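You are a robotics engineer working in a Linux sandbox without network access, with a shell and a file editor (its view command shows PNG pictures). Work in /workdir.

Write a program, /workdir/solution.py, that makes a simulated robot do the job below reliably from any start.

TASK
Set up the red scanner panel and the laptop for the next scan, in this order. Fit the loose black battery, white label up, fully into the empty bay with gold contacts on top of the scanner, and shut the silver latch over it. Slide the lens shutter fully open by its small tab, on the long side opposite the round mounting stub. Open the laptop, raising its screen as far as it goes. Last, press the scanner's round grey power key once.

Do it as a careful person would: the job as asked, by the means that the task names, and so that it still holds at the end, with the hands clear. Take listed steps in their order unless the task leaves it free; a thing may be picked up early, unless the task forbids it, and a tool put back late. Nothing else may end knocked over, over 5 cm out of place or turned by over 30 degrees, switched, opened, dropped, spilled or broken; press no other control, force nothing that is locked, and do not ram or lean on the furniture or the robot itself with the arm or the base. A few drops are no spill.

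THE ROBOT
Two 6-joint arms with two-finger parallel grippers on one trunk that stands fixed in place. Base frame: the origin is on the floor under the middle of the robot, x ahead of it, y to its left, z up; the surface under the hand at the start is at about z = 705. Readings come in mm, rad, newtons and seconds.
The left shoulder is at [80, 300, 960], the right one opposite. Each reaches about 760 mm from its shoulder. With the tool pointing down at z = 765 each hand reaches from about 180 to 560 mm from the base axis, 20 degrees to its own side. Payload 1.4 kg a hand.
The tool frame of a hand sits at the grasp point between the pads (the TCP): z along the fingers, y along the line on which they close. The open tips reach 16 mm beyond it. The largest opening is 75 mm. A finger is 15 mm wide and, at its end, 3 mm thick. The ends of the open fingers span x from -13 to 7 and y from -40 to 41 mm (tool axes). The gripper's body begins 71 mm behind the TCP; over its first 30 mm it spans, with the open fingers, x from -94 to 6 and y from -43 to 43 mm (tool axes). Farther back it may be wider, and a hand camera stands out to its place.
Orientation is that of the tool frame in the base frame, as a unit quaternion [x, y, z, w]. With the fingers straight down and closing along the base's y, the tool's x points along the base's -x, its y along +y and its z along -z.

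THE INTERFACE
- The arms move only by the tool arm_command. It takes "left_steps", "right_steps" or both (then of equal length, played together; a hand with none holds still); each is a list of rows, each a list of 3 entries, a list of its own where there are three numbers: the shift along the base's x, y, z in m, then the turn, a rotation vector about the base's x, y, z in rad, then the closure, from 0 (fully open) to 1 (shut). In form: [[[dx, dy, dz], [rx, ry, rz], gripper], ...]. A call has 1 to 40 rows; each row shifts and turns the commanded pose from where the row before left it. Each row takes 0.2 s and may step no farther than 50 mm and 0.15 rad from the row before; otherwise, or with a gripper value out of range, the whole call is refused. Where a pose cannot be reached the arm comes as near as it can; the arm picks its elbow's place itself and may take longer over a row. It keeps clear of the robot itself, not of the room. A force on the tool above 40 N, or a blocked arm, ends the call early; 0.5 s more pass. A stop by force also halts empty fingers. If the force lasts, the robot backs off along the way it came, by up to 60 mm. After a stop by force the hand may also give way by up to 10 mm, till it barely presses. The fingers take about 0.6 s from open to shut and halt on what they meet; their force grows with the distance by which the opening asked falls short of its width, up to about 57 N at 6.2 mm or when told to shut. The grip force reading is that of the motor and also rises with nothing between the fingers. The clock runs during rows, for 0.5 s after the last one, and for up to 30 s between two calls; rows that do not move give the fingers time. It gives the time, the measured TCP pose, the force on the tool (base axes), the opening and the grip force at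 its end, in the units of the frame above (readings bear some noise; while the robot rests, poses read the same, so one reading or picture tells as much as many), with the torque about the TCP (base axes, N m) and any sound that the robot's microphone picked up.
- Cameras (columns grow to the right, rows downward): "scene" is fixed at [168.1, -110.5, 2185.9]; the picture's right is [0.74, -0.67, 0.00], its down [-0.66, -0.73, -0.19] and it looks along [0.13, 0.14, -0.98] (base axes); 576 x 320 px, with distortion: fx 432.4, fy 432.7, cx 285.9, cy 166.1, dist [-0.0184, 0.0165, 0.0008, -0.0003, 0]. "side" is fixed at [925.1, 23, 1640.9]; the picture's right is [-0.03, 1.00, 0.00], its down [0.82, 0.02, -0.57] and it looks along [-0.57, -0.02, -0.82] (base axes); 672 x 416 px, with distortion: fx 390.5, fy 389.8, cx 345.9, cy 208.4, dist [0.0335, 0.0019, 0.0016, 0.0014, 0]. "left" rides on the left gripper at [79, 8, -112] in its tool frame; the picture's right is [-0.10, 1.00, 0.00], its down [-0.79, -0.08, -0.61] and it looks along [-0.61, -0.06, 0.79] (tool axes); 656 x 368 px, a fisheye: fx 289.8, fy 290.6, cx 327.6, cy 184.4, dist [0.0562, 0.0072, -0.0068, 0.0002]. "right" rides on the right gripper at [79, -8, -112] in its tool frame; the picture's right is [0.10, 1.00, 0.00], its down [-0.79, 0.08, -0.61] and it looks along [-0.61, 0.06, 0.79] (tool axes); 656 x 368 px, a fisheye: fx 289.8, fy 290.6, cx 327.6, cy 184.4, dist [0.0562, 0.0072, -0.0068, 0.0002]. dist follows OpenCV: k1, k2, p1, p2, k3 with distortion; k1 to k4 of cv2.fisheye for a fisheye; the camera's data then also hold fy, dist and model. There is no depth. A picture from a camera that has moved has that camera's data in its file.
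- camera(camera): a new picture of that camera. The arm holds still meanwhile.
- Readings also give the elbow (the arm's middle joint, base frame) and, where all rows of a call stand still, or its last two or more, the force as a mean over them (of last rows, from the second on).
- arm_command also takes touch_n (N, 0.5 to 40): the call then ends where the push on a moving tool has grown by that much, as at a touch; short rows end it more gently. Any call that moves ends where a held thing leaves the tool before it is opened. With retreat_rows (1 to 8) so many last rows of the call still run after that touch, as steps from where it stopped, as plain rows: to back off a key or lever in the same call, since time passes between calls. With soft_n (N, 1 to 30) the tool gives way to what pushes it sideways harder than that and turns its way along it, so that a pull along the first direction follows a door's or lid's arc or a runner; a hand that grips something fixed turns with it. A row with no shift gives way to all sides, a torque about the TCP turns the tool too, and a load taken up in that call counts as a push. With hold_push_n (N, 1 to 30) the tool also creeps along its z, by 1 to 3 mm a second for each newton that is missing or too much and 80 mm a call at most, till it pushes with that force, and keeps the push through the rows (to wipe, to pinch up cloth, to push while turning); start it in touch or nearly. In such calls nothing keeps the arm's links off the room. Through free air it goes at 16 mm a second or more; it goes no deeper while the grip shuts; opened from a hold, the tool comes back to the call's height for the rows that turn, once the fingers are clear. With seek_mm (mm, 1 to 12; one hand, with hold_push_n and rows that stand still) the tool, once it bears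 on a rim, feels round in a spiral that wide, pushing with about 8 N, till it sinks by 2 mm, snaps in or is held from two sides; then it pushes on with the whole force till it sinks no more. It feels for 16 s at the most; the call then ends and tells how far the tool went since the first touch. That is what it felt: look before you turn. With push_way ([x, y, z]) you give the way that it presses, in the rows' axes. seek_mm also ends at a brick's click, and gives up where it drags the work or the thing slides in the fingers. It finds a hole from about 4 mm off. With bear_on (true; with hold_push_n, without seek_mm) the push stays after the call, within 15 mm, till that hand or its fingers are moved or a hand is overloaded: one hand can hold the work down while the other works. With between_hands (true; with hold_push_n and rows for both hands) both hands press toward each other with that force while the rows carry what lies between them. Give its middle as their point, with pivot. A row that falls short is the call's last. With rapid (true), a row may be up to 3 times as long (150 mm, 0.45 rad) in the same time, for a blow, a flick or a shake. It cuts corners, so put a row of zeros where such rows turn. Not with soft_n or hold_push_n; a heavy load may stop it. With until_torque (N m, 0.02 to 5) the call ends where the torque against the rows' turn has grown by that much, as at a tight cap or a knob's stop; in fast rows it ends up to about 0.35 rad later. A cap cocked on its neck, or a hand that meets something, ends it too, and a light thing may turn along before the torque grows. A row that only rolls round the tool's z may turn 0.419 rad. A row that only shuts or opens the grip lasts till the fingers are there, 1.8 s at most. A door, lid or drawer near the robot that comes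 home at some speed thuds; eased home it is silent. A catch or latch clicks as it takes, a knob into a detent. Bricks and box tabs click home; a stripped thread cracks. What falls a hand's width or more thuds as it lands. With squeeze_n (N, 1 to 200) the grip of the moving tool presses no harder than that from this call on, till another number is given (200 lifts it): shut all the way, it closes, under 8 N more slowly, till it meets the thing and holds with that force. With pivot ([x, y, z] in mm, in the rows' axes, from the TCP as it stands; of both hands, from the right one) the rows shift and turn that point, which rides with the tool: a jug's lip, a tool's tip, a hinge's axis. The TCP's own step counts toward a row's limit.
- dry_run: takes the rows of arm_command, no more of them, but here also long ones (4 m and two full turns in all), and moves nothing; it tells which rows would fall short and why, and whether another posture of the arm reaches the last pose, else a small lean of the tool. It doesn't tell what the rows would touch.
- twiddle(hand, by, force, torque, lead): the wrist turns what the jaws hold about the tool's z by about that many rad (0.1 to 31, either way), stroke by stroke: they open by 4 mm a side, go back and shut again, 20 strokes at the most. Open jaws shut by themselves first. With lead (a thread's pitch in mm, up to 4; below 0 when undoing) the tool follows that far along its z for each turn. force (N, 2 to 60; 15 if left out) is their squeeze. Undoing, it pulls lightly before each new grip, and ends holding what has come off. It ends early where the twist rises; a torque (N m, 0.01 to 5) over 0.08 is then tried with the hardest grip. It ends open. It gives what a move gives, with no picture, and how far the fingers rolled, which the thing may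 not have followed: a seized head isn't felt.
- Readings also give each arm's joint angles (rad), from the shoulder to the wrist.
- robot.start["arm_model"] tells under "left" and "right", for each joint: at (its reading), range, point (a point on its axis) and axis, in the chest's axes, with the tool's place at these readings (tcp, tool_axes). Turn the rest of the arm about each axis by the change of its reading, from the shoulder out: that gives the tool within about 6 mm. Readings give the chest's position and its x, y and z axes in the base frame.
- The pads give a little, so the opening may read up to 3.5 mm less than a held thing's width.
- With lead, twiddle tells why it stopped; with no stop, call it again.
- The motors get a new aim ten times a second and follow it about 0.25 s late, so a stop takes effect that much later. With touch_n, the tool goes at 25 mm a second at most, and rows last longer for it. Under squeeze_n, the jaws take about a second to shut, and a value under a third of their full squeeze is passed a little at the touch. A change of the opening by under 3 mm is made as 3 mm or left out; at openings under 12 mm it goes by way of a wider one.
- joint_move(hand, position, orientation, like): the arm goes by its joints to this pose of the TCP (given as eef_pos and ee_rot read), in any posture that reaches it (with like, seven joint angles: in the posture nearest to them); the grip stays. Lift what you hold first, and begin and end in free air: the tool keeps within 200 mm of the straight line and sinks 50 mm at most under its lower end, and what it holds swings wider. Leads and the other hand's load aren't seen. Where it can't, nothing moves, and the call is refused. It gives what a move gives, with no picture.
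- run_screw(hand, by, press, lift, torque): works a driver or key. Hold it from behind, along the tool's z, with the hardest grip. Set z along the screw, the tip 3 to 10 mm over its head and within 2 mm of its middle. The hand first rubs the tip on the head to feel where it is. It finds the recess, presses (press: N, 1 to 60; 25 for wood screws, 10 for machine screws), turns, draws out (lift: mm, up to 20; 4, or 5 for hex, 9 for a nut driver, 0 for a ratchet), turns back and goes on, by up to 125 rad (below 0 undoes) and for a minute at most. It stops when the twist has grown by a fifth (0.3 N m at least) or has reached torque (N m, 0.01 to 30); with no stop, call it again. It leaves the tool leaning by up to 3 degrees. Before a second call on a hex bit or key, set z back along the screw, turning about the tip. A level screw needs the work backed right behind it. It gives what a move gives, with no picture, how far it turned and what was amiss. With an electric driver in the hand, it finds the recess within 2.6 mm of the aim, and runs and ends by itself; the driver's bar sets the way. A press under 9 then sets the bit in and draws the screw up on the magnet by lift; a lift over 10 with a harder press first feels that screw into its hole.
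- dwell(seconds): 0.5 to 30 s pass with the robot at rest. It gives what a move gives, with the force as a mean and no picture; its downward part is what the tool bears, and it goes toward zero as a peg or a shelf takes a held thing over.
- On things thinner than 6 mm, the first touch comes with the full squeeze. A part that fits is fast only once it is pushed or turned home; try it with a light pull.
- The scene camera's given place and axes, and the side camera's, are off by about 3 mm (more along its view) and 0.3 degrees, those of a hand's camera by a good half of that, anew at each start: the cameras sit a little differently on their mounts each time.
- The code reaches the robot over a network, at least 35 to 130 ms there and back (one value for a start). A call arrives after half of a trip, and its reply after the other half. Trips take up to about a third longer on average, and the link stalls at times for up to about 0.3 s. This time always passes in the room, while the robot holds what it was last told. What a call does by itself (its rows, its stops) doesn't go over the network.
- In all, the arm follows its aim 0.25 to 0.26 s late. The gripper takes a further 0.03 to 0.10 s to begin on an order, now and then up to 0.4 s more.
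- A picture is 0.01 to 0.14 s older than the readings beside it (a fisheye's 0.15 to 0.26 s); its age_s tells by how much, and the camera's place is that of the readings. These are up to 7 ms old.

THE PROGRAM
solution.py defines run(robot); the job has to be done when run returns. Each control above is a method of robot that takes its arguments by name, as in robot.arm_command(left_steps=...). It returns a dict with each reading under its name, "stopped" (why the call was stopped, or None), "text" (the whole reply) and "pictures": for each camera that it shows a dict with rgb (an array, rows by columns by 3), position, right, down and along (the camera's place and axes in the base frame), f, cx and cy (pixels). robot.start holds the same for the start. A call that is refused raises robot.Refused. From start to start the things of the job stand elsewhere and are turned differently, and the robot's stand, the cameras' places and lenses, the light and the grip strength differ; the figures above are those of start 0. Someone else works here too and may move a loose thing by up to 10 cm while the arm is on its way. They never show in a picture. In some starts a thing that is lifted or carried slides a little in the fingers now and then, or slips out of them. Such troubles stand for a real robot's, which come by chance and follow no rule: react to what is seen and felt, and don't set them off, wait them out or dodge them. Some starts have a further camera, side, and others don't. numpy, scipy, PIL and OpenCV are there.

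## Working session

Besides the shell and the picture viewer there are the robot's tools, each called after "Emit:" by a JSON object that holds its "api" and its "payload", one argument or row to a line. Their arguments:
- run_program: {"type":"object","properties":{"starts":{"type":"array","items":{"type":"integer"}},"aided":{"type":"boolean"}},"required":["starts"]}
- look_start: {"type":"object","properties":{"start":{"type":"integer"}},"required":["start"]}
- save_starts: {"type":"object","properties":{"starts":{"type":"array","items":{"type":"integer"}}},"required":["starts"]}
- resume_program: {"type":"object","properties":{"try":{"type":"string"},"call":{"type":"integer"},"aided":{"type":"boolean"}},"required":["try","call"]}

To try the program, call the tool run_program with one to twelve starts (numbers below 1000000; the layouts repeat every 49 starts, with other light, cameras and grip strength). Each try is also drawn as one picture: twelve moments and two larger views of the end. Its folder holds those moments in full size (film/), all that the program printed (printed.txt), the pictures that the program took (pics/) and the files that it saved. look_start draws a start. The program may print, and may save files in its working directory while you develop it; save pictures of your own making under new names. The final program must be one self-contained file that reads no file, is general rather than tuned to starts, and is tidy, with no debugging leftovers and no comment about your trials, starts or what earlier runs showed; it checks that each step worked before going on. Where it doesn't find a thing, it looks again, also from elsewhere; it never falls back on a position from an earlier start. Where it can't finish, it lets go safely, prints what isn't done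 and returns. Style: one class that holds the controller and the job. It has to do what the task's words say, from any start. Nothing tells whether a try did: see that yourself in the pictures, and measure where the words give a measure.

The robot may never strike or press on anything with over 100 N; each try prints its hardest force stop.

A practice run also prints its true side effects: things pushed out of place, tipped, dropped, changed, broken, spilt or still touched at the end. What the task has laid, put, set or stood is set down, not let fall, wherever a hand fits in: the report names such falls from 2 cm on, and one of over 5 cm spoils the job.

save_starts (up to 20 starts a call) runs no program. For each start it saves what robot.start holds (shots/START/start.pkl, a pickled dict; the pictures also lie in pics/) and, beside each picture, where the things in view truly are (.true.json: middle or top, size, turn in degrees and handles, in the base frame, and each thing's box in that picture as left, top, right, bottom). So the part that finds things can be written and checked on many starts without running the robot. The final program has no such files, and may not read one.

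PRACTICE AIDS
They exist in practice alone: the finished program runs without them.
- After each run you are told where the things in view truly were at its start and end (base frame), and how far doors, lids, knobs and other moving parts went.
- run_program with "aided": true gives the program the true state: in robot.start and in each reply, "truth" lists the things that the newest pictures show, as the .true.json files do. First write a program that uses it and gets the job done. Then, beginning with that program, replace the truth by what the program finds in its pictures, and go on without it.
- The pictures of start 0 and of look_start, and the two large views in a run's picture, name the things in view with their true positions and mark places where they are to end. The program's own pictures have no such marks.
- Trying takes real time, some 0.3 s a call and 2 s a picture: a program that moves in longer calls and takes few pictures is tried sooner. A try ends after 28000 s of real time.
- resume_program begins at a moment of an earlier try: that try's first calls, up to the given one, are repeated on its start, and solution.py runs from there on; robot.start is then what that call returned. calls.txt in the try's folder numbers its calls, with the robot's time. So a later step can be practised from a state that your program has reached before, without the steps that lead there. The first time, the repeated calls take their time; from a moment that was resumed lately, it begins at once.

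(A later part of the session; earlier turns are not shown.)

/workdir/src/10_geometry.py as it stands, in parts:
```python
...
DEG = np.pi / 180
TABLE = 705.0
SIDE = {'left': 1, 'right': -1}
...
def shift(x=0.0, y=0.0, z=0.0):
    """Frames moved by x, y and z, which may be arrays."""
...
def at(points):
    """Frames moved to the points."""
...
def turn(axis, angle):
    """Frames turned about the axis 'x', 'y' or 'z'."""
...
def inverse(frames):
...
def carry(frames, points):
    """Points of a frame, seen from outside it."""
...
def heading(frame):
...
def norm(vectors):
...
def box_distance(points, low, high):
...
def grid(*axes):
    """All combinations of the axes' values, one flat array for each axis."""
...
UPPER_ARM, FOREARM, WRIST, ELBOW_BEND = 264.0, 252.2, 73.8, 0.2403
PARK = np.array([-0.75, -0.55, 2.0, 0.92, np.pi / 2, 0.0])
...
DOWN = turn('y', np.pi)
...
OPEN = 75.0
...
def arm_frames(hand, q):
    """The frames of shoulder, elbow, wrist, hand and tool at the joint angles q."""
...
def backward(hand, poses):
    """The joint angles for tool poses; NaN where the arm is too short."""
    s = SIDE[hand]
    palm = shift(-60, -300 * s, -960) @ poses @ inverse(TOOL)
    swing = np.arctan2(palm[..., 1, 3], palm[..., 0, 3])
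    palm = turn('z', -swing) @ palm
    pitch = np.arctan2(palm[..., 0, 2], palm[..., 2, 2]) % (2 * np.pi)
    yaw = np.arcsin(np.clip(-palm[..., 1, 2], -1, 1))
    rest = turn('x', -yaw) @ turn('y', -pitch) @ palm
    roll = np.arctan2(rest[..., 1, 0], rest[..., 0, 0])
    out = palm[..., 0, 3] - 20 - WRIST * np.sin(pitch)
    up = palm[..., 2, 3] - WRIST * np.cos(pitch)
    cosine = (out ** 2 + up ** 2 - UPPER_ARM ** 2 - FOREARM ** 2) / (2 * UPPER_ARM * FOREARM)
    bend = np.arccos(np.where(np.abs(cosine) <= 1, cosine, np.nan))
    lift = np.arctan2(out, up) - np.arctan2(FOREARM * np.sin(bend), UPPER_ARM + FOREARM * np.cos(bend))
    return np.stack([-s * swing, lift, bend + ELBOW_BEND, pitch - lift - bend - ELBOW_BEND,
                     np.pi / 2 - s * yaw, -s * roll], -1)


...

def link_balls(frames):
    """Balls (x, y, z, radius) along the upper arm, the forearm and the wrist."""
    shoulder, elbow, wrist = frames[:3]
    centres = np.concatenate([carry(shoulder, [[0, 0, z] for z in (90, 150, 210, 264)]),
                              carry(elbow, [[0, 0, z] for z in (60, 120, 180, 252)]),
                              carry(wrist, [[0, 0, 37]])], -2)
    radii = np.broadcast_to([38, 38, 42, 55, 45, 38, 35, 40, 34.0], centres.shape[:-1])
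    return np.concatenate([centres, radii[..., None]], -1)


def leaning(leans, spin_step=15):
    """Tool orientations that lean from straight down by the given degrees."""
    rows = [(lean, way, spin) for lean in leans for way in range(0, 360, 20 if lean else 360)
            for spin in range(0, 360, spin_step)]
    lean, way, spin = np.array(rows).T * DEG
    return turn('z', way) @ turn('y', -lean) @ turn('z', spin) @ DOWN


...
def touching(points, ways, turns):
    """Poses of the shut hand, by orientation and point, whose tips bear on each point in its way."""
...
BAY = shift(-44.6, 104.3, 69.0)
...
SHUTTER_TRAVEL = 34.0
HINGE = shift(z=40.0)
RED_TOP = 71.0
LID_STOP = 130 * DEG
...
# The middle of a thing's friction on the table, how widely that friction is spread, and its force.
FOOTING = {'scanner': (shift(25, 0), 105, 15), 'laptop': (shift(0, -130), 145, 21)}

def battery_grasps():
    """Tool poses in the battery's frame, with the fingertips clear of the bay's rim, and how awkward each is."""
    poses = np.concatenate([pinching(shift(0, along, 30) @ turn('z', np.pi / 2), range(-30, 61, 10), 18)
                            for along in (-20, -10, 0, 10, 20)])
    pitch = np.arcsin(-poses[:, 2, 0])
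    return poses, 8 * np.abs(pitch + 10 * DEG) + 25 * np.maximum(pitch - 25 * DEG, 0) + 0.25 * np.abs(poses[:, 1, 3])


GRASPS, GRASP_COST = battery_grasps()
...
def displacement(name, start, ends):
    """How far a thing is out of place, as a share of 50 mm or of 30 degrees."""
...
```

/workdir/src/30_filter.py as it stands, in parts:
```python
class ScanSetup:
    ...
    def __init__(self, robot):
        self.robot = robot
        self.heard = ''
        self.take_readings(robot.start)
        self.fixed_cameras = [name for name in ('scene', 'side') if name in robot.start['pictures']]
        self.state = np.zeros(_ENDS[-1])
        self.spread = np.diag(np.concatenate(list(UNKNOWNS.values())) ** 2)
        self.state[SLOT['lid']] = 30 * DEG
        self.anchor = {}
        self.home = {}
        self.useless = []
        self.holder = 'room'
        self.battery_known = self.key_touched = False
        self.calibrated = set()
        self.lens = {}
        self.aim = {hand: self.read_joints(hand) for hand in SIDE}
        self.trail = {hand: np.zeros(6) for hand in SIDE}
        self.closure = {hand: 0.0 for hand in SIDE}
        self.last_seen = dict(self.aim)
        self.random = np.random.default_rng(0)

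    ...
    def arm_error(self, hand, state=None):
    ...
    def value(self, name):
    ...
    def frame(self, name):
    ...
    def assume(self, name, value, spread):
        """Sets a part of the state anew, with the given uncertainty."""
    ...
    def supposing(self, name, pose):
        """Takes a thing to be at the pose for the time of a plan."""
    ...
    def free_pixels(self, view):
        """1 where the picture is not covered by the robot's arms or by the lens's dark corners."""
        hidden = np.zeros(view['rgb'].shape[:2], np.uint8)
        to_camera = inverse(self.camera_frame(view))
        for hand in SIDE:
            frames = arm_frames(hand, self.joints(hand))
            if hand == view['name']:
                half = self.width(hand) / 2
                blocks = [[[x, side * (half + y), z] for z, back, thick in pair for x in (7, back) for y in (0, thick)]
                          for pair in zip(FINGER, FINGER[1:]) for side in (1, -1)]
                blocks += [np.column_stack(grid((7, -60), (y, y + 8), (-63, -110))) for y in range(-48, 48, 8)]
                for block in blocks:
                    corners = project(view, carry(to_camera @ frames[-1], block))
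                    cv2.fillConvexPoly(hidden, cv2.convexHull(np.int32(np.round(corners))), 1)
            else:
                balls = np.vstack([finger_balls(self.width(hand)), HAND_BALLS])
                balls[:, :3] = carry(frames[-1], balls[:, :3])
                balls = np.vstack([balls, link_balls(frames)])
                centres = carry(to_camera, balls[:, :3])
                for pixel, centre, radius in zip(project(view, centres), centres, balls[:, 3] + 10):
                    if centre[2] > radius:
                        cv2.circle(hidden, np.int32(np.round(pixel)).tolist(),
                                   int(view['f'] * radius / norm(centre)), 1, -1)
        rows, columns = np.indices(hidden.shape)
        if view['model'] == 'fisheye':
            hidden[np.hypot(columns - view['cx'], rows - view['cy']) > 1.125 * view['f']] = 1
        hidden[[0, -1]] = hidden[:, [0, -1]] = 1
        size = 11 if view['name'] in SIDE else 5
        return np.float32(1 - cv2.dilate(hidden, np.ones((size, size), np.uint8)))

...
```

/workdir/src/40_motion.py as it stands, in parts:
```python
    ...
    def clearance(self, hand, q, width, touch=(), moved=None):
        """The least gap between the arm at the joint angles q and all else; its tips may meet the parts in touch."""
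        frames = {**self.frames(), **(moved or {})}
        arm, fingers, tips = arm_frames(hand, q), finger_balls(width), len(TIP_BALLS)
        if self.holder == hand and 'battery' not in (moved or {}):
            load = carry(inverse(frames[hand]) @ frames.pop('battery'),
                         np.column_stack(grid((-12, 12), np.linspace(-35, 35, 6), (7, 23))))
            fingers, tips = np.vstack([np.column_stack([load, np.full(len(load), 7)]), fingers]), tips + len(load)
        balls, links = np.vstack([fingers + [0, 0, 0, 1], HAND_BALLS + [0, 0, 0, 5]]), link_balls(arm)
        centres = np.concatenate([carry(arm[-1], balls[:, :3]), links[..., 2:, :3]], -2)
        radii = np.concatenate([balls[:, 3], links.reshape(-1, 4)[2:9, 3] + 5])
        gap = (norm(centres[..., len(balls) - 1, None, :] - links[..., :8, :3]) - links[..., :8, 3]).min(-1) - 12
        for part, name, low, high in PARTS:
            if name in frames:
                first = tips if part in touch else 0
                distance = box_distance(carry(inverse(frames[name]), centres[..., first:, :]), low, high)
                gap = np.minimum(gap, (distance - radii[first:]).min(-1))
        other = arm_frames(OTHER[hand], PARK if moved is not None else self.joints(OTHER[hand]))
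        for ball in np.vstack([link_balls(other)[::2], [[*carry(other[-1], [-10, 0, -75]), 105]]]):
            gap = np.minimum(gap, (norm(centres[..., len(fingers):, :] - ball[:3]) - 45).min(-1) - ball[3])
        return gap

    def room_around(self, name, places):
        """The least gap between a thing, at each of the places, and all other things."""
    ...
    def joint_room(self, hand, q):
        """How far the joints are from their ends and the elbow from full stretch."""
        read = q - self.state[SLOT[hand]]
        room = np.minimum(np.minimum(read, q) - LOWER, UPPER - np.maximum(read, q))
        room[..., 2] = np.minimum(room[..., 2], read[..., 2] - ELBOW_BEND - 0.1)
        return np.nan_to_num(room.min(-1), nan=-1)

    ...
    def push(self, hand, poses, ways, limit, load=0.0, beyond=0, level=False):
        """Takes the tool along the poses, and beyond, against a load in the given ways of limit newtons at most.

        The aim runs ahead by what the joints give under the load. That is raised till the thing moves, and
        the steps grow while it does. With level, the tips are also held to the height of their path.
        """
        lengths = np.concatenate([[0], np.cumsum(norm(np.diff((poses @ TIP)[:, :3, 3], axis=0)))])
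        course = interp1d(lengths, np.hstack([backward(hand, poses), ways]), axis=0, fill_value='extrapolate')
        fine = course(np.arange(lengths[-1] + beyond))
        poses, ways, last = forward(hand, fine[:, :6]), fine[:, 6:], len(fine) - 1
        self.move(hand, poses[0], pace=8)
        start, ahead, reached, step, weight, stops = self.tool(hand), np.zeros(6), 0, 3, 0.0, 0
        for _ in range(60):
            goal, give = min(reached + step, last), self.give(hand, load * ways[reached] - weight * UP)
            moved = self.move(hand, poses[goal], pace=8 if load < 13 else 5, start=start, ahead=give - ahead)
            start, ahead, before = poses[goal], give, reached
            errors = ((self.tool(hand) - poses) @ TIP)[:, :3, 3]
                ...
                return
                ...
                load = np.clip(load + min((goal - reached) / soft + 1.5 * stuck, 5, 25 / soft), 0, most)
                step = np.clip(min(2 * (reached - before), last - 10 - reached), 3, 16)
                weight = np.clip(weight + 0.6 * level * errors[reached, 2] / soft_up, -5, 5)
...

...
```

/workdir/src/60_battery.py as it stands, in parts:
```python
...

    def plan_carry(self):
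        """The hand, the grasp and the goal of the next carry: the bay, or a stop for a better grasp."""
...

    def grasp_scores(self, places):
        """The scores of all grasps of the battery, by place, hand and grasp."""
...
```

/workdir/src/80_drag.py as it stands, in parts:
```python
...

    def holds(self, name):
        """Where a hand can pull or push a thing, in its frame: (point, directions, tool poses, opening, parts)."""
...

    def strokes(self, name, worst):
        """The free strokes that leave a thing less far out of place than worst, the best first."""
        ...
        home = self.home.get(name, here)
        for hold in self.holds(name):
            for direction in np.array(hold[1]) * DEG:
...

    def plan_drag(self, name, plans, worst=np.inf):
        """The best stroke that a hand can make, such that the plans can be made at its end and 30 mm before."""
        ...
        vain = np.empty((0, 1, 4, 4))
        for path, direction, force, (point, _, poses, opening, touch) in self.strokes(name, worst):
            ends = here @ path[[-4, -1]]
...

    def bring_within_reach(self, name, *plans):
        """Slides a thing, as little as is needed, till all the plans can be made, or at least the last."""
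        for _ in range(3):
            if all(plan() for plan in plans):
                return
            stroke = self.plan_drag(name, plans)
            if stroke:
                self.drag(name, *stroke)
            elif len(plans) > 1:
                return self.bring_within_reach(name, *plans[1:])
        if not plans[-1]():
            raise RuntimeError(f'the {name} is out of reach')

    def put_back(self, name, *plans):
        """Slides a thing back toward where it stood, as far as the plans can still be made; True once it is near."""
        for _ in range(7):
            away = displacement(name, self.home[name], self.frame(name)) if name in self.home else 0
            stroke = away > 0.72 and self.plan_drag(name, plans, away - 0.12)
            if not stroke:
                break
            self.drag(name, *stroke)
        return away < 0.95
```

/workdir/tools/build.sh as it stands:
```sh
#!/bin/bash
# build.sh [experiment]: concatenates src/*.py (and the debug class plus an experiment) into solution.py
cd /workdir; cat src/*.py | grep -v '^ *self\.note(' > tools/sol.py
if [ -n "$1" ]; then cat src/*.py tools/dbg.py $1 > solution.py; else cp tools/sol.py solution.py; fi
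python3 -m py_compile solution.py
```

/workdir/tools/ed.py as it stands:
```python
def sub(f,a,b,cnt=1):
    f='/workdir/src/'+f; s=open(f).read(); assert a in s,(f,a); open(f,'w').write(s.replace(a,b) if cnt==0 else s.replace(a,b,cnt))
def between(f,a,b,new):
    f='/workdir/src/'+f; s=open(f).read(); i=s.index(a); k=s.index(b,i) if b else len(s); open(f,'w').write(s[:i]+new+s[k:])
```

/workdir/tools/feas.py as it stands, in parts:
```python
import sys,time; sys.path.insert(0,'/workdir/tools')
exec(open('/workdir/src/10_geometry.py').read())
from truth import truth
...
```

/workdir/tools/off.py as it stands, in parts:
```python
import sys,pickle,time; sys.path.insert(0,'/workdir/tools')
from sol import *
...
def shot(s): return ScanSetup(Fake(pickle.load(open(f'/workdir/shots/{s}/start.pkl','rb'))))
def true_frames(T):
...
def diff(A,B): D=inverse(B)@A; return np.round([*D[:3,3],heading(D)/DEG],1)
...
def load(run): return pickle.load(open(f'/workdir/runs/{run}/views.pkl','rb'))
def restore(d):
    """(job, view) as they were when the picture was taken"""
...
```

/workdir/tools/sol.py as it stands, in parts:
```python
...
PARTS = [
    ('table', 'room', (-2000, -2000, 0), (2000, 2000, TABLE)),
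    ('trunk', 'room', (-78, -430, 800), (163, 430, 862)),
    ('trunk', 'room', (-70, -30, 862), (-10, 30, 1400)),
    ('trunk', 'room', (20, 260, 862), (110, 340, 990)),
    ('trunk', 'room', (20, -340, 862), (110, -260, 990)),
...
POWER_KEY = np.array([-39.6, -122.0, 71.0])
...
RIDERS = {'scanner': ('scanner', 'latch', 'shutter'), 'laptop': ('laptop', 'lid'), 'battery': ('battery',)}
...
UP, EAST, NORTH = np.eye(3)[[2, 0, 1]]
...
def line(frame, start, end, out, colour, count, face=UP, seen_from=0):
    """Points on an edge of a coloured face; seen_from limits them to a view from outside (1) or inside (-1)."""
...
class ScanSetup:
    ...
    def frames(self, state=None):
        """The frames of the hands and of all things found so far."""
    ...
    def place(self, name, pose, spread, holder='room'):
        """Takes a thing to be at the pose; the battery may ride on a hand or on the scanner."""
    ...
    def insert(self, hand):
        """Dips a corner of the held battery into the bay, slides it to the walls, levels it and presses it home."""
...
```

```bash
cd /workdir && python3 - <<'E'
import sys; sys.path.insert(0,'/workdir/tools')
from ed import *
between('10_geometry.py','def link_balls(frames):','def leaning(','''# Balls (x, y, z, radius) in the upper arm, the cranked forearm and the wrist, whose motor stands out.
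LINK_BALLS = [np.array(balls, float) for balls in (
    [[0, 0, 90, 38], [0, 0, 150, 38], [0, 0, 210, 42], [0, 0, 264, 50]],
    [[-60, 0, 20, 38], [-44, 0, 80, 36], [-30, 0, 135, 36], [-15, 0, 195, 36], [0, 0, 252, 40]],
    [[0, 0, 37, 34], [-52, 0, 68, 37], [-78, 0, 68, 38]])]
LINK_RADII = np.vstack(LINK_BALLS)[:, 3]


def link_centres(frames):
    return np.concatenate([carry(frame, balls[:, :3]) for frame, balls in zip(frames, LINK_BALLS)], -2)


''')
sub('30_filter.py',"balls = np.vstack([balls, link_balls(frames)])","balls = np.vstack([balls, np.column_stack([link_centres(frames), LINK_RADII])])")
sub('40_motion.py',"""HAND_BALLS + [0, 0, 0, 5]]), link_balls(arm)
        centres = np.concatenate([carry(arm[-1], balls[:, :3]), links[..., 2:, :3]], -2)
        radii = np.concatenate([balls[:, 3], links.reshape(-1, 4)[2:9, 3] + 5])
        gap = (norm(centres[..., len(balls) - 1, None, :] - links[..., :8, :3]) - links[..., :8, 3]).min(-1) - 12""",
"""HAND_BALLS + [0, 0, 0, 5]]), link_centres(arm)
        centres = np.concatenate([carry(arm[-1], balls[:, :3]), links[..., 2:, :]], -2)
        radii = np.concatenate([balls[:, 3], LINK_RADII[2:] + 8])
        gap = (norm(centres[..., len(balls) - 1, None, :] - links[..., :9, :]) - LINK_RADII[:9]).min(-1) - 12""")
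sub('40_motion.py',"""        for ball in np.vstack([link_balls(other)[::2], [[*carry(other[-1], [-10, 0, -75]), 105]]]):
            gap = np.minimum(gap, (norm(centres[..., len(fingers):, :] - ball[:3]) - 45).min(-1) - ball[3])""",
"""        for centre, radius in [*zip(link_centres(other), LINK_RADII)][1::2] + [(carry(other[-1], [-10, 0, -75]), 105)]:
            gap = np.minimum(gap, norm(centres[..., len(fingers):, :] - centre).min(-1) - 45 - radius)""")
E
tools/build.sh; tools/py <<'E'
import pickle
T=pickle.load(open('/workdir/runs/022_start2/calls.pkl','rb'))
p=None
for h,t,aim,read,f,tq,w in T:
    if 296<t<320:
        print(t,np.round(read/DEG,1),np.round((aim-read)/DEG,1),f,tq)
T=pickle.load(open('/workdir/runs/022_start1/calls.pkl','rb'))
for h,t,aim,read,f,tq,w in T:
    if 127<t<131: print(t,np.round(read/DEG,1),np.round((aim-read)/DEG,1))
V=load('022_start10'); F=true_frames(10); j,v=restore(V[25])
T=pickle.load(open('/workdir/runs/022_start10/calls.pkl','rb'))
for h,t,aim,read,f,tq,w in T:
    if h=='right' and 159<t<172:
        c=link_centres(arm_frames('right',read+j.arm_error('right')))[-1]
        with j.supposing('laptop',F['laptop']): print(t,np.round(box_distance(carry(inverse(j.frame('lid')),c),(-204,-270,-3.5),(204,-7,8.5))-38),end='; ')
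E
```

```text
296.6 [ 25.2  60.  122.4 -53.8 133.3 -63.2] [-1.9 -2.2 -3.  -7.5 -3.1 -1.4] [-15.9, -3.7, -0.7] [0.04, 0.06, 0.01]
298.5 [ 24.1  60.  123.4 -55.9 131.  -65.5] [-2.4 -0.6 -3.1 -7.5 -3.5 -1.6] [-13.7, -2.2, 3.7] [-0.02, 0.16, 0.1]
299.9 [ 23.3  60.4 123.1 -57.  130.2 -66.8] [-2.4 -1.2 -3.7 -8.1 -4.2 -1.5] [-19.1, -4.6, 6.9] [0.06, 0.11, 0.02]
301.3 [ 21.5  60.6 123.  -58.7 127.3 -69.2] [-2.4 -1.  -3.8 -8.6 -5.  -1.5] [-19.2, -5.0, 5.3] [0.06, 0.09, 0.06]
302.6 [ 20.9  61.  123.4 -58.5 126.8 -70.7] [0. 0. 0. 0. 0. 0.] [-3.0, -1.7, -0.8] [0.05, 0.07, 0.06]
305.4 [ 20.5  61.1 122.9 -59.9 125.4 -69.5] [-1.1 -2.2 -3.  -6.6 -3.2 -0.8] [-18.9, -1.5, -0.2] [-0.03, -0.15, -0.04]
306.8 [ 19.7  61.3 123.  -61.  123.7 -71.2] [-1.9 -1.  -3.3 -6.4 -4.2 -1.5] [-19.8, -5.4, 6.5] [0.1, 0.06, 0.03]
308.2 [ 18.9  61.5 122.8 -61.8 122.2 -72.1] [-1.8 -1.5 -3.6 -6.9 -4.3 -1.7] [-20.9, -3.5, 7.2] [0.07, 0.06, 0.02]
309.3 [ 19.   61.4 123.1 -60.7 123.1 -72.1] [0. 0. 0. 0. 0. 0.] [-0.6, -1.7, 0.8] [0.06, 0.11, 0.08]
311.7 [ 18.9  61.5 122.7 -61.3 121.9 -72.1] [-1.1 -2.2 -2.9 -5.9 -2.7 -0.8] [-17.0, -2.5, 3.3] [-0.01, -0.04, -0.03]
312.7 [ 18.8  61.5 122.7 -61.3 121.8 -72.2] [-1.5 -2.1 -3.1 -6.5 -3.4 -1.4] [-18.0, -4.0, 1.5] [-0.01, -0.08, 0.02]
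314.1 [ 18.7  61.5 122.6 -61.4 121.8 -72.4] [-1.6 -2.7 -3.6 -7.9 -4.  -1.5] [-19.5, -4.3, 2.8] [-0.01, -0.09, 0.02]
315.6 [ 18.3  61.6 122.6 -61.9 120.8 -72.8] [-1.3 -3.1 -4.1 -8.8 -3.6 -1.3] [-18.9, -2.4, 2.7] [0.1, 0.14, 0.05]
317.0 [ 17.4  61.7 122.4 -62.5 119.3 -73.8] [-1.5 -2.5 -4.3 -8.8 -4.  -1.6] [-19.0, -3.3, 2.7] [0.04, 0.09, 0.0]
318.4 [ 17.3  61.9 122.7 -61.5 119.9 -74.4] [0. 0. 0. 0. 0. 0.] [-0.9, -0.8, 1.6] [0.01, 0.07, 0.02]
127.6 [ 66.3  41.4 101.2  34.1  88.7 -20.6] [ 0.8  0.2  1.6  3.  -2.4  1.4]
128.8 [ 66.4  41.3 101.2  34.   88.8 -20.3] [ 1.  -0.7  2.1  2.9 -2.7  1.3]
129.5 [ 66.4  41.3 101.2  34.   88.8 -20.3] [0. 0. 0. 0. 0. 0.]
130.3 [ 66.4  41.3 101.2  34.   88.9 -20.3] [0. 0. 0. 0. 0. 0.]
160.1 27.0; 161.6 7.0; 163.0 1.0; 164.0 1.0; 165.0 1.0; 166.4 -1.0; 167.8 -3.0; 169.2 -4.0; 170.5 -4.0; 171.7 -5.0; 
```

```bash
cd /workdir && tools/py <<'E'
im=np.full((2*430,4*380,3),255,np.uint8)
for n,s in enumerate((8,17,18,27,29,34,36,47)):
    j=shot(s); F=true_frames(s)
    for k in F: j.place(k,F[k],[1]*6)
    fr=j.frames(); ox,oy=n%4*380,n//4*430
    P=lambda p:np.int32(np.stack([ox+215-p[...,1]*0.42,oy+420-p[...,0]*0.45],-1))
    for part,f,lo,hi in PARTS[1:]:
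        c=carry(fr[f],np.array([[lo[0],lo[1],hi[2]],[hi[0],lo[1],hi[2]],[hi[0],hi[1],hi[2]],[lo[0],hi[1],hi[2]]]))
        cv2.polylines(im,[P(c)],True,(0,0,255) if f in RIDERS['scanner'] else (0,0,0),1)
    cv2.circle(im,P(carry(fr['scanner'],POWER_KEY)).tolist(),4,(0,160,0),-1)
    for y in (300,-300):
        a=np.linspace(-1.6,1.6,60); pts=P(np.column_stack([60+600*np.cos(a),y+600*np.sin(a)])); 
        for p in pts:
            if ox<p[0]<ox+380: cv2.circle(im,p.tolist(),1,(255,128,0),-1)
    cv2.line(im,P(np.array([150,-290])).tolist(),P(np.array([900,-290])).tolist(),(160,160,160))
    cv2.putText(im,str(s),(ox+5,oy+20),0,0.7,(0,0,0),2)
    print(s,{k:diff(F[k],np.eye(4))[[0,1,3]].round().tolist() for k in F})
cv2.imwrite('/workdir/v/a.png',im)
E
```

```text
8 {'scanner': [630.0, -183.0, 77.0], 'battery': [350.0, -150.0, 0.0], 'laptop': [405.0, 403.0, 3.0]}
17 {'scanner': [613.0, -125.0, 178.0], 'battery': [350.0, -150.0, 0.0], 'laptop': [405.0, 403.0, 3.0]}
18 {'scanner': [711.0, -145.0, -162.0], 'battery': [450.0, -150.0, 0.0], 'laptop': [505.0, 403.0, 3.0]}
27 {'scanner': [668.0, -145.0, 12.0], 'battery': [450.0, -150.0, 0.0], 'laptop': [505.0, 403.0, 3.0]}
29 {'scanner': [701.0, -149.0, 164.0], 'battery': [450.0, -150.0, 0.0], 'laptop': [505.0, 403.0, 3.0]}
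34 {'scanner': [608.0, -133.0, -135.0], 'battery': [350.0, -150.0, 0.0], 'laptop': [405.0, 403.0, 3.0]}
36 {'scanner': [603.0, -156.0, 162.0], 'battery': [350.0, -150.0, 0.0], 'laptop': [405.0, 403.0, 3.0]}
47 {'scanner': [727.0, -144.0, -179.0], 'battery': [450.0, -150.0, 0.0], 'laptop': [505.0, 403.0, 3.0]}
```

View /workdir/v/a.png

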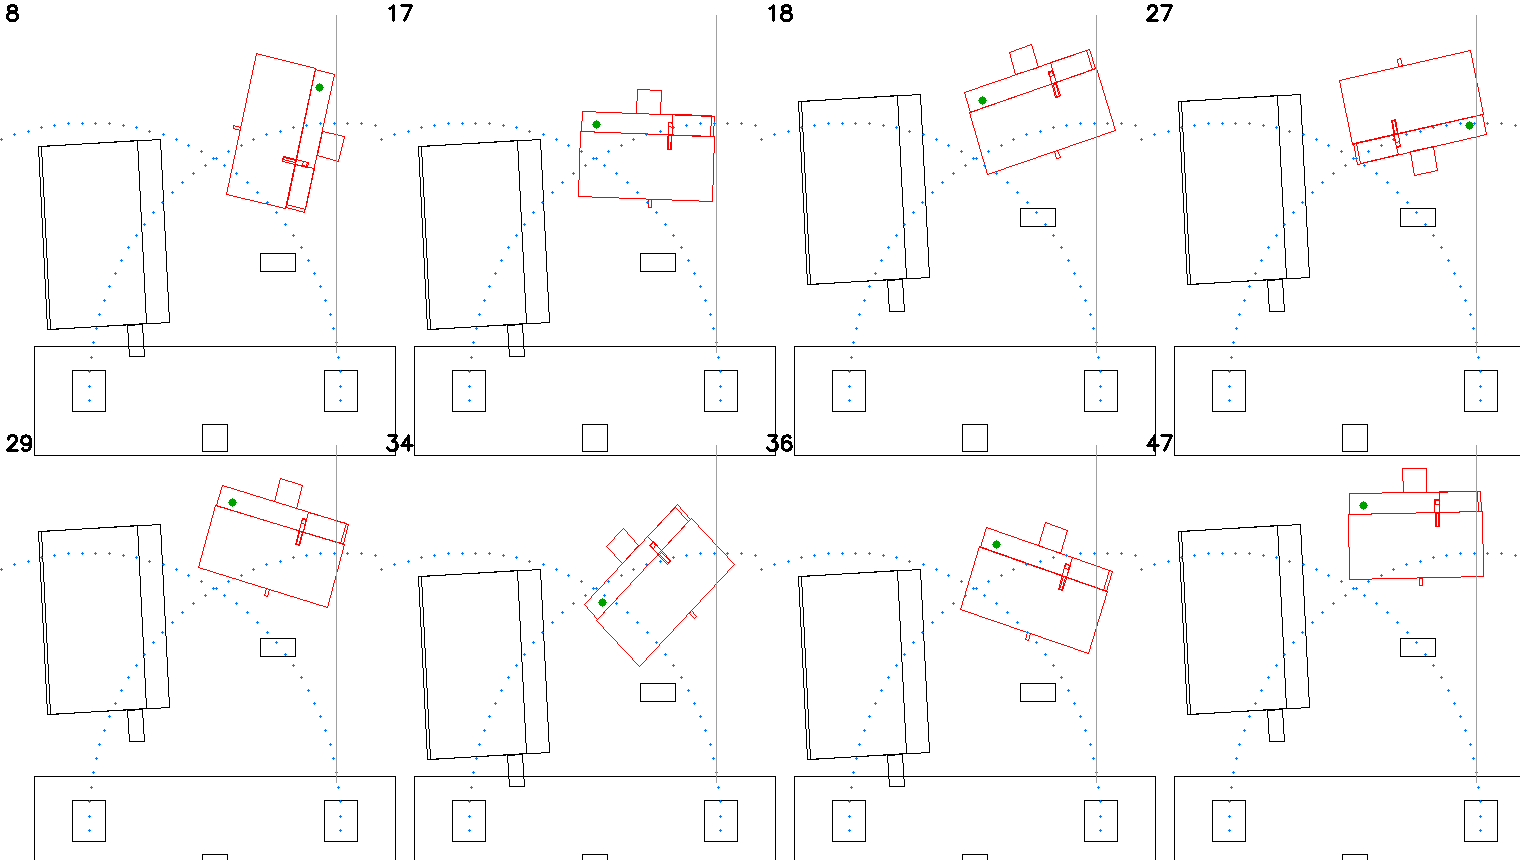

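```bash
cd /workdir && tools/pr 021_start47 150 | grep -v "^  see.*True" | awk '/^drag scanner/{n++} n>=1' | grep -n "^drag\|^push\|!!\|Mishap" | awk -F: '{print}' | awk '/drag scanner/{k=0} {k++} k<5 || !/push/' | cut -c1-150 | head -50; grep -ah "^pick" runs/02[12]_*/printed.txt | awk '{print $4}' | sort -n | uniq -c
```

```text
1:drag scanner right hold [107.3 174.3  46.8 119.7  15.8 -46.8] load [ 3.5 -8.8  0. ] to [  2.  -58.3   0.    0.    0.  -40. ] t13
3:push 5/3 of 172 4.7 N soft 6.6 w 0.0 r t37 err [0.6 0.2 0. ] [ 0.1 -0.2  0.8] F [3.5, -5.7, -1.6] w 0.0 38.5
4:push 6/15 of 172 4.4 N soft 7.0 w 0.0 r t38 err [-0.7  0.1  0.9] [-1.7 -2.  -2.8] F [7.7, -7.1, -2.4] w 0.0 38.8
5:push 8/9 of 172 7.2 N soft 6.8 w 0.1 r t39 err [-0.1  0.1  0.6] [-0.8  0.2 -1.1] F [-4.5, -5.5, 3.2] w 0.0 38.3
17:dragged [ 11.3 -50.9   0.4   0.1  -0.2 -19.2]; from home [ 11.3 -50.9   0.4   0.1  -0.2 -19.2] t59
19:drag scanner left hold [ 136.8 -135.7   51.8 -110.3 -101.1   95.2] load [-8.8  0.   0. ] to [-30.1   6.2   0.    0.    0.  -23.3] t59
21:push 4/3 of 98 4.4 N soft 4.3 w 0.0 l t88 err [ 0.5 -0.7  5. ] [-0.1 -0.5  0.2] F [-8.4, 2.5, 2.0] w 0.0 37.3
22:push 9/12 of 98 4.2 N soft 4.3 w 0.3 l t89 err [ 0.  -1.6  4.3] [ 1.3  0.1 -0.5] F [-16.5, 5.0, 9.2] w 0.0 37.9
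23:push 16/19 of 98 4.9 N soft 4.3 w 0.6 l t90 err [ 0.2 -2.   4.7] [ 0.9 -0.2 -0.5] F [-16.4, 4.9, 7.3] w 0.0 37.4
34:dragged [-49.1   8.8  -0.1   0.3  -0.1 -17.8]; from home [-31.  -27.9   0.3   0.6   0.1 -36.9] t107
36:drag scanner left hold [142.4  11.   48.  155.9  -0.  -90. ] load [14.9  0.   6. ] to [39.6 -0.8  0.   0.   0.  -2.3] t107
38:push 1/3 of 40 8.0 N soft 0.9 w 0.0 l t121 err [0.9 0.9 1. ] [ 0.2 -0.2  0.2] F [16.1, -11.7, -1.1] w 7.6 50.5
39:push 4/4 of 40 11.8 N soft 0.9 w 0.0 l t123 err [1.2 2.  0.3] [ 0.3 -0.1  0.3] F [10.8, -8.2, 0.5] w 7.6 50.4
40:push 8/10 of 40 11.8 N soft 0.9 w 0.0 l t124 err [1.5 2.  0.4] [ 0.3 -0.2  0.4] F [12.0, -8.8, -0.2] w 7.6 50.0
46:dragged [41.1 -0.8 -0.   0.1 -0.1 -2.4]; from home [  1.4 -53.2   0.1   0.7  -0.  -39.3] t138
54:drag scanner left hold [140.4  11.   52.3 169.1  -0.  -61.6] load [14.9  0.   6. ] to [128.2  -8.2   0.    0.    0.   -7.4] t168
56:push 3/3 of 131 8.0 N soft 2.8 w 0.0 l t191 err [ 1.9  2.5 -0.2] [ 0.2 -0.5  0.4] F [9.3, -5.7, 0.1] w 7.6 50.2
57:push 6/9 of 131 8.0 N soft 2.8 w 0.0 l t192 err [ 2.   2.5 -0.3] [-0.1 -1.   0.3] F [11.9, -9.0, 0.2] w 7.6 49.4
58:push 11/12 of 131 9.1 N soft 2.8 w 0.0 l t193 err [ 2.4  2.3 -1.3] [-0.  -0.9  0.3] F [2.6, -4.1, 0.6] w 7.6 49.8
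73:dragged [126.3  21.9   1.   -0.5  -0.4 -21.5]; from home [ 111.6 -117.     0.7   -0.    -0.   -60.8] t221
75:drag scanner right hold [ 136.8   94.3   51.8 -110.3 -101.1   95.2] load [-11.7   0.    0. ] to [-78.7 -26.6   0.    0.    0.   37.4] t221
76:push 4/3 of 154 5.8 N soft 5.5 w 0.0 r t242 err [-0.9 -0.5  1.1] [-0.4 -0.4 -0.2] F [-0.7, 9.1, -2.8] w 0.0 36.2
77:push 5/12 of 154 5.6 N soft 5.7 w 0.1 r t243 err [-1.3 -0.6  0.4] [ 1.2 -0.5  2.5] F [-2.5, 9.8, -3.3] w 0.0 36.0
78:push 6/8 of 154 8.4 N soft 5.6 w 0.2 r t245 err [-0.9 -0.5  0.1] [0.6 0.1 1.2] F [-5.2, 5.8, 2.2] w 0.0 36.0
94:dragged [-91.7 -23.6  -0.1  -0.2   0.1  29.1]; from home [ 46.9 -47.9   0.5  -0.1   0.1 -31.8] t270
96:drag scanner left hold [142.4  11.   48.  155.9  -0.  -90. ] load [14.9  0.   6. ] to [39.6 -0.8  0.   0.   0.  -2.3] t270
98:dragged [-2.1  4.4 -0.5 -0.   0.2 -0.3]; from home [ 47.4 -43.1  -0.   -0.1   0.3 -32.1] t298
101:drag scanner left hold [141.6  11.   50.3 163.1  -0.  -76.1] load [14.9  0.   6. ] to [39.6 -0.8  0.   0.   0.  -2.3] t311
103:dragged [ 0.1  0.9 -0.2  0.2  0.1 -0.1]; from home [ 47.5 -42.3  -0.4   0.2   0.5 -31.9] t338
105:drag scanner left hold [141.6  11.   50.3 163.1  -0.  -76.1] load [14.9  0.   6. ] to [39.6 -0.8  0.   0.   0.  -2.3] t338
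106:dragged [-0.4  0.8 -0.3  0.   0.1 -0. ]; from home [ 47.4 -41.8  -0.4   0.2   0.3 -32.1] t357
108:drag scanner left hold [142.4  11.   48.  155.9  -0.  -90. ] load [14.9  0.   6. ] to [39.6 -0.8  0.   0.   0.  -2.3] t357
110:dragged [-0.1  0.2 -0.2  0.2  0.1 -0. ]; from home [ 47.4 -41.5  -0.6   0.5   0.3 -32.1] t377
113:Mishap: the battery slipped out of the fingers
133:push 2/3 of 80 0.0 N soft 7.9 w 0.0 r t454 err [ 1.7 -0.8  3.6] [ 0.2 -0.4 -0. ] F [0.4, -0.5, 0.8] w 0.0 35.0
163:drag scanner right hold [ 139.2   90.    51.8  -73.3 -104.6   66.7] load [-9.4  3.8  0. ] to [-57.7   4.4   0.    0.    0.   35.3] t509
164:push 3/3 of 135 5.0 N soft 3.9 w 0.0 r t521 err [-2.5 -0.5 -0.7] [-0.3  0.1 -0.1] F [-2.0, 6.4, -3.5] w 0.0 34.6
165:push 3/9 of 135 5.0 N soft 4.0 w -0.1 r t522 err [-2.3 -1.2 -0.4] [-0.2  0.4  1.9] F [-4.2, 6.8, -2.6] w 0.0 34.7
166:push 5/6 of 135 8.0 N soft 3.9 w -0.1 r t523 err [-2.5 -1.2 -0.1] [-0.3  0.5  0.5] F [-6.9, 6.8, -0.5] w 0.0 34.7
174:  !! right 533.4 stopped in row 4 (right hand): the force on the tool passed its limit at 40 N (the readings are from after the stop); the command
181:dragged [-72.3  -0.6  -0.2   0.2   0.1  24.4]; from home [-15.3  -1.3  -0.7  -0.4   0.4  -7.6] t545
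200:Mishap: the laptop is not to be seen
218:Mishap: the laptop is not to be seen
236:Mishap: the laptop is not to be seen
      2 -30
      3 -20
      5 -10
      2 0
      1 10
     14 50
      8 60
```

```bash
cd /workdir && python3 - <<'E'
import sys; sys.path.insert(0,'/workdir/tools')
from ed import *
G='10_geometry.py'
sub(G,"bend = np.arccos(np.where(np.abs(cosine) <= 1, cosine, np.nan))","bend = np.arccos(np.where(np.abs(cosine) < 1.05, np.clip(cosine, -1, 1), np.nan))")
sub(G,"range(-30, 61, 10), 18)","range(-30, 41, 10), 18)")
sub(G,"(shift(25, 0), 105, 15), 'laptop': (shift(0, -130), 145, 21)}","(shift(25, 0), 122, 15), 'laptop': (shift(0, -130), 180, 21)}")
M='40_motion.py'
sub(M,"read[..., 2] - ELBOW_BEND - 0.1)","0.6 * (read[..., 2] - ELBOW_BEND - 0.2))")
sub(M,"""                gap = np.minimum(gap, (distance - radii[first:]).min(-1))
""","""                spare = 8 * (name in RIDERS['laptop'] and not {'lid', 'base'} & set(touch))
                gap = np.minimum(gap, (distance - radii[first:]).min(-1) - spare)
""")
sub(M,"pace=8 if load < 13 else 5,","pace=8 if load < 11 else 3,")
sub(M,"last - 10 - reached), 3, 16)","last - 10 - reached), 3, 14)")
B='60_battery.py'
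between(B,"    def plan_carry(self):","    def grasp_scores(",'''    def stops(self):
        """Free places for the battery on top of the scanner, and on its own spot, turned."""
        x, y, yaw = grid((25, 45, 70), (-100, -30, 105), np.arange(0, 360, 45) * DEG)
        stops = np.concatenate([self.frame('scanner') @ shift(x, y, RED_TOP) @ turn('z', yaw),
                                self.frame('battery') @ turn('z', np.arange(45, 360, 45) * DEG)])
        return stops[self.room_around('battery', stops) > 14]

    def plan_stow(self):
        """The hand, the grasp and the goal of a carry that lays the battery on top of the scanner."""
        stops = self.stops()
        stops = stops[stops[:, 2, 3] > TABLE + 40]
        carries = np.minimum(self.grasp_scores([self.frame('battery')]), self.grasp_scores(stops)) - self.grasp_cost
        goal, hand, grasp = np.unravel_index(carries.argmax(), carries.shape)
        return (list(SIDE)[hand], grasp, stops[goal]) if np.isfinite(carries.max()) else None

    def plan_carry(self):
        """The hand, the grasp and the goal of the next carry: the bay (None), or a stop for a better grasp."""
        places = np.array([self.frame('battery'), self.frame('scanner') @ BAY])
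        scores = self.grasp_scores(places)
        if not np.isfinite(scores.max((1, 2))).all():
            return None
        if (scores.min(0) - self.grasp_cost).max() < 6:
            stops = self.stops()
            places, scores = np.concatenate([places, stops]), np.concatenate([scores, self.grasp_scores(stops)])
        carries = np.minimum(scores[:, None], scores) - self.grasp_cost
        ease = carries.max((2, 3))
        worth = ease[:, 1].copy()
        for _ in range(2):
            worth = np.maximum(worth, np.minimum(ease + 8, worth).max(1) - 7)
        choices = np.minimum(ease[0] + 8, worth) - 7
        choices[:2] = -np.inf, ease[0, 1]
        goal = int(choices.argmax())
        if not np.isfinite(choices[goal]):
            return None
        hand, grasp = np.unravel_index(carries[0, goal].argmax(), carries.shape[2:])
        return list(SIDE)[hand], grasp, None if goal == 1 else places[goal]

''')
sub('30_filter.py',"        self.useless = []\n","        self.useless = []\n        self.grasp_cost = GRASP_COST.copy()\n")
D='80_drag.py'
between(D,"    def holds(self, name):","    def strokes(",'''    def pinches(self, name):
        """Where a hand can take hold of a thing, in its frame: (point, directions, tool poses, opening, parts).

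        The shutter's tab is pulled only in ways that keep it against its stop.
        """
        if name == 'laptop':
            swivel, flip = grid(np.arange(-45, 46, 15) * DEG, (0, np.pi))
            turns = turn('z', swivel) @ turn('x', -np.pi / 2) @ turn('z', flip)
            edges = HINGE @ turn('x', -self.value('lid')) @ shift(np.array([-180, -120, 0, 120, 180]), -254, 2.5)
            return [(edge[:3, 3], range(-135, -44, 15), edge @ turns, 50, ('lid',))
                    for edge in edges if self.value('lid') < 45 * DEG]
        pitch, flip = grid(np.arange(20, 61, 10) * DEG, (0, np.pi))
        turns = turn('y', pitch) @ turn('z', flip) @ DOWN
        stub, tab = np.array([-105, 0, 36]), np.array([126, 11 + self.value('shutter'), 40])
        ways = range(-60, -19, 10) if self.value('shutter') < SHUTTER_TRAVEL / 2 else range(35, 76, 10)
        return [(stub, range(132, 229, 12), at(stub) @ turn('z', np.pi) @ turns, OPEN, ('stub',)),
                (tab, ways, touching(tab, -EAST[None], turns)[:, 0], 32, ('tab', 'scanner'))]

    def walls(self, name):
        """Where the shut tips can push a thing, well away from its corners; as in pinches."""
        if name == 'laptop':
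            spots = [((x, -284, 20), 90) for x in range(-150, 151, 50)] + [((-204, -245, 20), 0)]
            spots += [((204, y, 20), 180) for y in (-235, -140, -45)]
        else:
            spots = [((123, y, 45), 180) for y in (-120, -70, -25, 85, 120)]
            spots += [((-68, y, 40), 0) for y in (-120, -65, 65, 120)]
            spots += [((x, 160 * end, 40), -90 * end) for x in (-20, 25, 75) for end in (-1, 1)]
        turns, holds = leaning((20, 45, 65), 45), []
        for point, direction in spots:
            way = turn('z', direction * DEG)[None, :3, 0]
            poses = touching(np.array(point), way, turns[turns[:, :3, 2] @ way[0] > 0.25])[:, 0]
            holds.append((np.array(point), direction + np.array([-14, 0, 14]), poses, 0, ('scanner', 'strip', 'base')))
        return holds

''')
sub(D,"def strokes(self, name, worst):","def strokes(self, name, holds, worst):")
sub(D,"for hold in self.holds(name):","for hold in holds:")
sub(D,"def plan_drag(self, name, plans, worst=np.inf):","def plan_drag(self, name, holds, plans=(), worst=np.inf):")
sub(D,"in self.strokes(name, worst):","in self.strokes(name, holds, worst):")
between(D,"    def bring_within_reach(",None,'''    def bring_within_reach(self, name, *plans):
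        """Slides a thing, as little as is needed, till all the plans can be made, or at least the last."""
        for _ in range(3):
            if all(plan() for plan in plans):
                return
            stroke = self.plan_drag(name, self.pinches(name), plans) or self.plan_drag(name, self.walls(name), plans, 2)
            if stroke:
                self.drag(name, *stroke)
            elif len(plans) > 1:
                return self.bring_within_reach(name, *plans[1:])
        if not plans[-1]():
            raise RuntimeError(f'the {name} is out of reach')

    def put_back(self, name):
        """Pushes a thing that has been slid back to where it stood; True once it is near there."""
        for _ in range(8):
            away = displacement(name, self.home[name], self.frame(name)) if name in self.home else 0
            stroke = away > 0.66 and self.plan_drag(name, self.walls(name), worst=away - 0.12)
            if not stroke:
                break
            self.drag(name, *stroke)
        return away < 0.95
''')
E
cat > tools/plans.py <<'E'
"""offline: which plans exist per layout, and which drags would be chosen (drags are taken to go as planned)"""
from off import *
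def rel(a,b):
    D=inverse(a)@b; return np.round([*D[:2,3],heading(D)/DEG])
def job(s):
    j=shot(s); F=true_frames(s); j.log=''
    for n in F: j.place(n,F[n],[1]*6)
    for h in SIDE: j.read[h]=PARK.copy()
    def drag(name,hand,point,hover,pose,opening,path,load):
        home=j.home.setdefault(name,j.frame(name)); C=FOOTING[name][0]
        j.place(name,j.frame(name)@path[-1],[1]*6)
        j.log+=' %s%s@%d>%s=%.1f'%(hand[0],np.round(point[:2]),round(np.arctan2(load[1],load[0])/DEG),rel(home@C,j.frame(name)@C),displacement(name,home,j.frame(name)))
    j.drag=drag
    return j
def step(j,tag,f,*a):
    t=time.time(); j.log=''
    try:
        if f(*a) is False and len(a)==1: j.log+=' STUCK'
    except RuntimeError: j.log+=' NONE'
    return ' | %s%s%s'%(tag,j.log,'(%.0fs)'%(time.time()-t) if time.time()-t>4 else '') if j.log else ''
def carried(j,p):
    if not p: return ' NOCARRY'
    hand,g,goal=p
    j.place('battery',j.frame('scanner')@BAY if goal is None else goal,[1]*6,'scanner' if goal is None or goal[2,3]>745 else 'room')
    return ' %s%.0f%s'%(hand[0],np.arcsin(-GRASPS[g][2,0])/DEG,'' if goal is None else '>stop')
if __name__=='__main__':
  for s in map(int,sys.argv[1:]):
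    j=job(s); o='%2d'%s; B=j.bring_within_reach; plans=j.plan_key,j.plan_shutter,j.plan_carry
    need=[bool(p()) for p in plans]
    if not all(need):
        o+=' far%s'%np.int32(need)+carried(j,j.plan_stow())
        o+=step(j,'bay',B,'scanner',*plans)
    for _ in range(4):
        p=j.plan_carry(); o+=carried(j,p)
        if not p or p[2] is None: break
    j.place('battery',j.frame('scanner')@BAY,[1]*6,'scanner')
    o+=step(j,'latch',B,'scanner',j.plan_latch); j.assume('latch',np.pi/2,0.1)
    o+=step(j,'tab',B,'scanner',j.plan_key,j.plan_shutter); j.assume('shutter',34,0.1)
    o+=step(j,'lid',B,'laptop',j.lid_within_reach); j.assume('lid',LID_STOP,0.1)
    o+=step(j,'back',j.put_back,'laptop')
    o+=step(j,'key',B,'scanner',j.plan_key)
    o+=step(j,'back',j.put_back,'scanner')
    print(o,flush=True)
E
timeout 570 tools/allplans 2>&1 | cut -c1-260
```

```text
 0 l0 | lid l[-180 -219]@-60>[ 27 -35 16]=0.9 | back l[-100 -284]@104>[9 6 5]=0.2
 1 l-10>stop r0 | lid l[-180 -219]@-60>[ 27 -35 16]=0.9 | back l[-150 -284]@104>[10 6 2]=0.2
 2 l-10>stop r0 | lid l[-180 -219]@-90>[ 7 -49 16]=1.0 | back l[-150 -284]@90>[-1 3 2]=0.1
 3 l20
 4 l-10>stop r-10 | lid l[-180 -219]@-60>[ 12 -19 8]=0.5
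 5 l-20>stop r-10 | lid l[-180 -219]@-60>[ 12 -19 8]=0.5
 6 r10 | lid l[-180 -219]@-60>[ 27 -35 16]=0.9 | back l[-100 -284]@104>[9 6 5]=0.2
 7 l-10>stop r0 | lid l[-180 -219]@-60>[ 12 -19 8]=0.5
 8 r0
 9 l0>stop r-10 | lid l[-180 -219]@-60>[ 27 -35 16]=0.9 | back l[-100 -284]@104>[9 6 5]=0.2
10 r-10>stop l10 | lid NONE(5s)
11 l-20 | lid l[-180 -219]@-60>[ 12 -19 8]=0.5
12 l0>stop l0 | lid l[-180 -219]@-90>[ 7 -49 16]=1.0 | back l[-100 -284]@90>[-3 3 6]=0.2
13 r-10>stop r0 | lid l[-180 -219]@-60>[ 27 -35 16]=0.9 | back l[-150 -284]@104>[10 6 2]=0.2
14 l-20>stop l20
15 l-20 | lid l[-180 -219]@-60>[ 27 -35 16]=0.9 | back l[-150 -284]@104>[10 6 2]=0.2
16 l0 | lid l[-180 -219]@-60>[ 27 -35 16]=0.9 | back r[ 150 -284]@104>[ 16 -16 20]=0.7
17 far[1 1 0] r-10>stop | bay l[126 11]@-50>[ 28 -46 -18]=1.1(7s) r30 | back l[123 85]@166>[ -9 -30 -1]=0.6
18 far[1 1 0] r40>stop | bay r[126 11]@-30>[ 105 -119 -37]=3.2(18s) l40>stop r-10 | back l[123 -25]@166>[ 17 -9 -38]=1.3 r[123 120]@166>[-16 18 -14]=0.6
19 l-30>stop l0
20 r-10>stop r-10 | lid l[-180 -219]@-60>[ 27 -35 16]=0.9 | back l[-100 -284]@104>[9 6 5]=0.2
21 r-10>stop r0 | lid l[-180 -219]@-60>[ 27 -35 16]=0.9 | back r[ 150 -284]@104>[ 16 -16 20]=0.7 l[-150 -284]@76>[14 13 14]=0.5
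22 l-10 | lid l[-180 -219]@-75>[ 20 -46 17]=1.0 | back l[-150 -284]@104>[ 1 -1 2]=0.1
23 l-10 | lid l[-180 -219]@-60>[ 27 -35 16]=0.9 | back l[-100 -284]@104>[9 6 5]=0.2
24 l-30
25 l10 | lid l[-180 -219]@-60>[ 27 -35 16]=0.9 | back l[-100 -284]@104>[9 6 5]=0.2
26 l-10>stop r-10 | lid l[-180 -219]@-60>[ 27 -35 16]=0.9 | back l[-100 -284]@104>[9 6 5]=0.2
27 far[1 0 0] r40>stop | bay r[-105 0]@168>[-200 87 -23]=4.4(14s) r10 | back r[ -68 -120]@-14>[-93 74 38]=2.4 l[ 25 160]@-76>[-34 17 26]=1.0 r[-68 120]@-14>[10 20 10]=0.5
28 r10 | lid l[-180 -219]@-60>[ 27 -35 16]=0.9 | back l[-100 -284]@104>[9 6 5]=0.2
29 far[0 1 0] r-30>stop | bay l[126 11]@-20>[ 78 -41 -15]=1.8 r40 | back l[123 -25]@166>[ 17 -6 -15]=0.5
30 l-20>stop l20
31 l0>stop r-10 | lid l[-180 -219]@-60>[ 27 -35 16]=0.9 | back l[-100 -284]@104>[9 6 5]=0.2
32 l-20>stop l20
33 l-30>stop l0
34 far[1 1 0] r-10>stop | bay r[126 11]@-30>[ 90 -90 -30]=2.6(25s) r0 | back r[123 -25]@166>[ 4 -7 -30]=1.0 r[123 120]@166>[-21 11 -14]=0.5
35 l-20 | lid l[-180 -219]@-60>[ 27 -35 16]=0.9 | back r[ 150 -284]@104>[ 16 -16 20]=0.7 l[-150 -284]@104>[-1 14 9]=0.3
36 r-30
37 l0>stop r0 | lid l[-180 -219]@-90>[ 7 -49 16]=1.0 | back l[-150 -284]@90>[-1 3 2]=0.1
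38 l-30 | lid NONE(5s)
39 l-30
40 r-10>stop r-10 | lid l[-180 -219]@-60>[ 27 -35 16]=0.9 | back l[-150 -284]@104>[10 6 2]=0.2
41 l-20>stop l0 | lid l[-180 -219]@-60>[ 12 -19 8]=0.5
42 r10 | lid l[-180 -219]@-60>[ 27 -35 16]=0.9 | back l[-150 -284]@104>[10 6 2]=0.2
43 l-20 | lid l[-180 -219]@-60>[ 12 -19 8]=0.5
44 l-10 | lid l[-180 -219]@-60>[ 27 -35 16]=0.9 | back r[ 150 -284]@104>[ 16 -16 20]=0.7
45 l0 | lid l[-180 -219]@-75>[ 20 -46 17]=1.0 | back l[-150 -284]@104>[ 1 -1 2]=0.1
46 l0>stop r-10 | lid l[-180 -219]@-60>[ 27 -35 16]=0.9 | back l[-100 -284]@104>[9 6 5]=0.2
47 far[0 1 0] r40>stop | bay r[126 11]@-20>[118 -74 -24]=2.8(6s) r0>stop r-30 | back r[123 85]@166>[ 17 -45 20]=1.0 l[ -20 -160]@104>[-2 -8 7]=0.2
48 r-10>stop r0 | lid l[-180 -219]@-60>[ 27 -35 16]=0.9 | back l[-100 -284]@104>[9 6 5]=0.2
```

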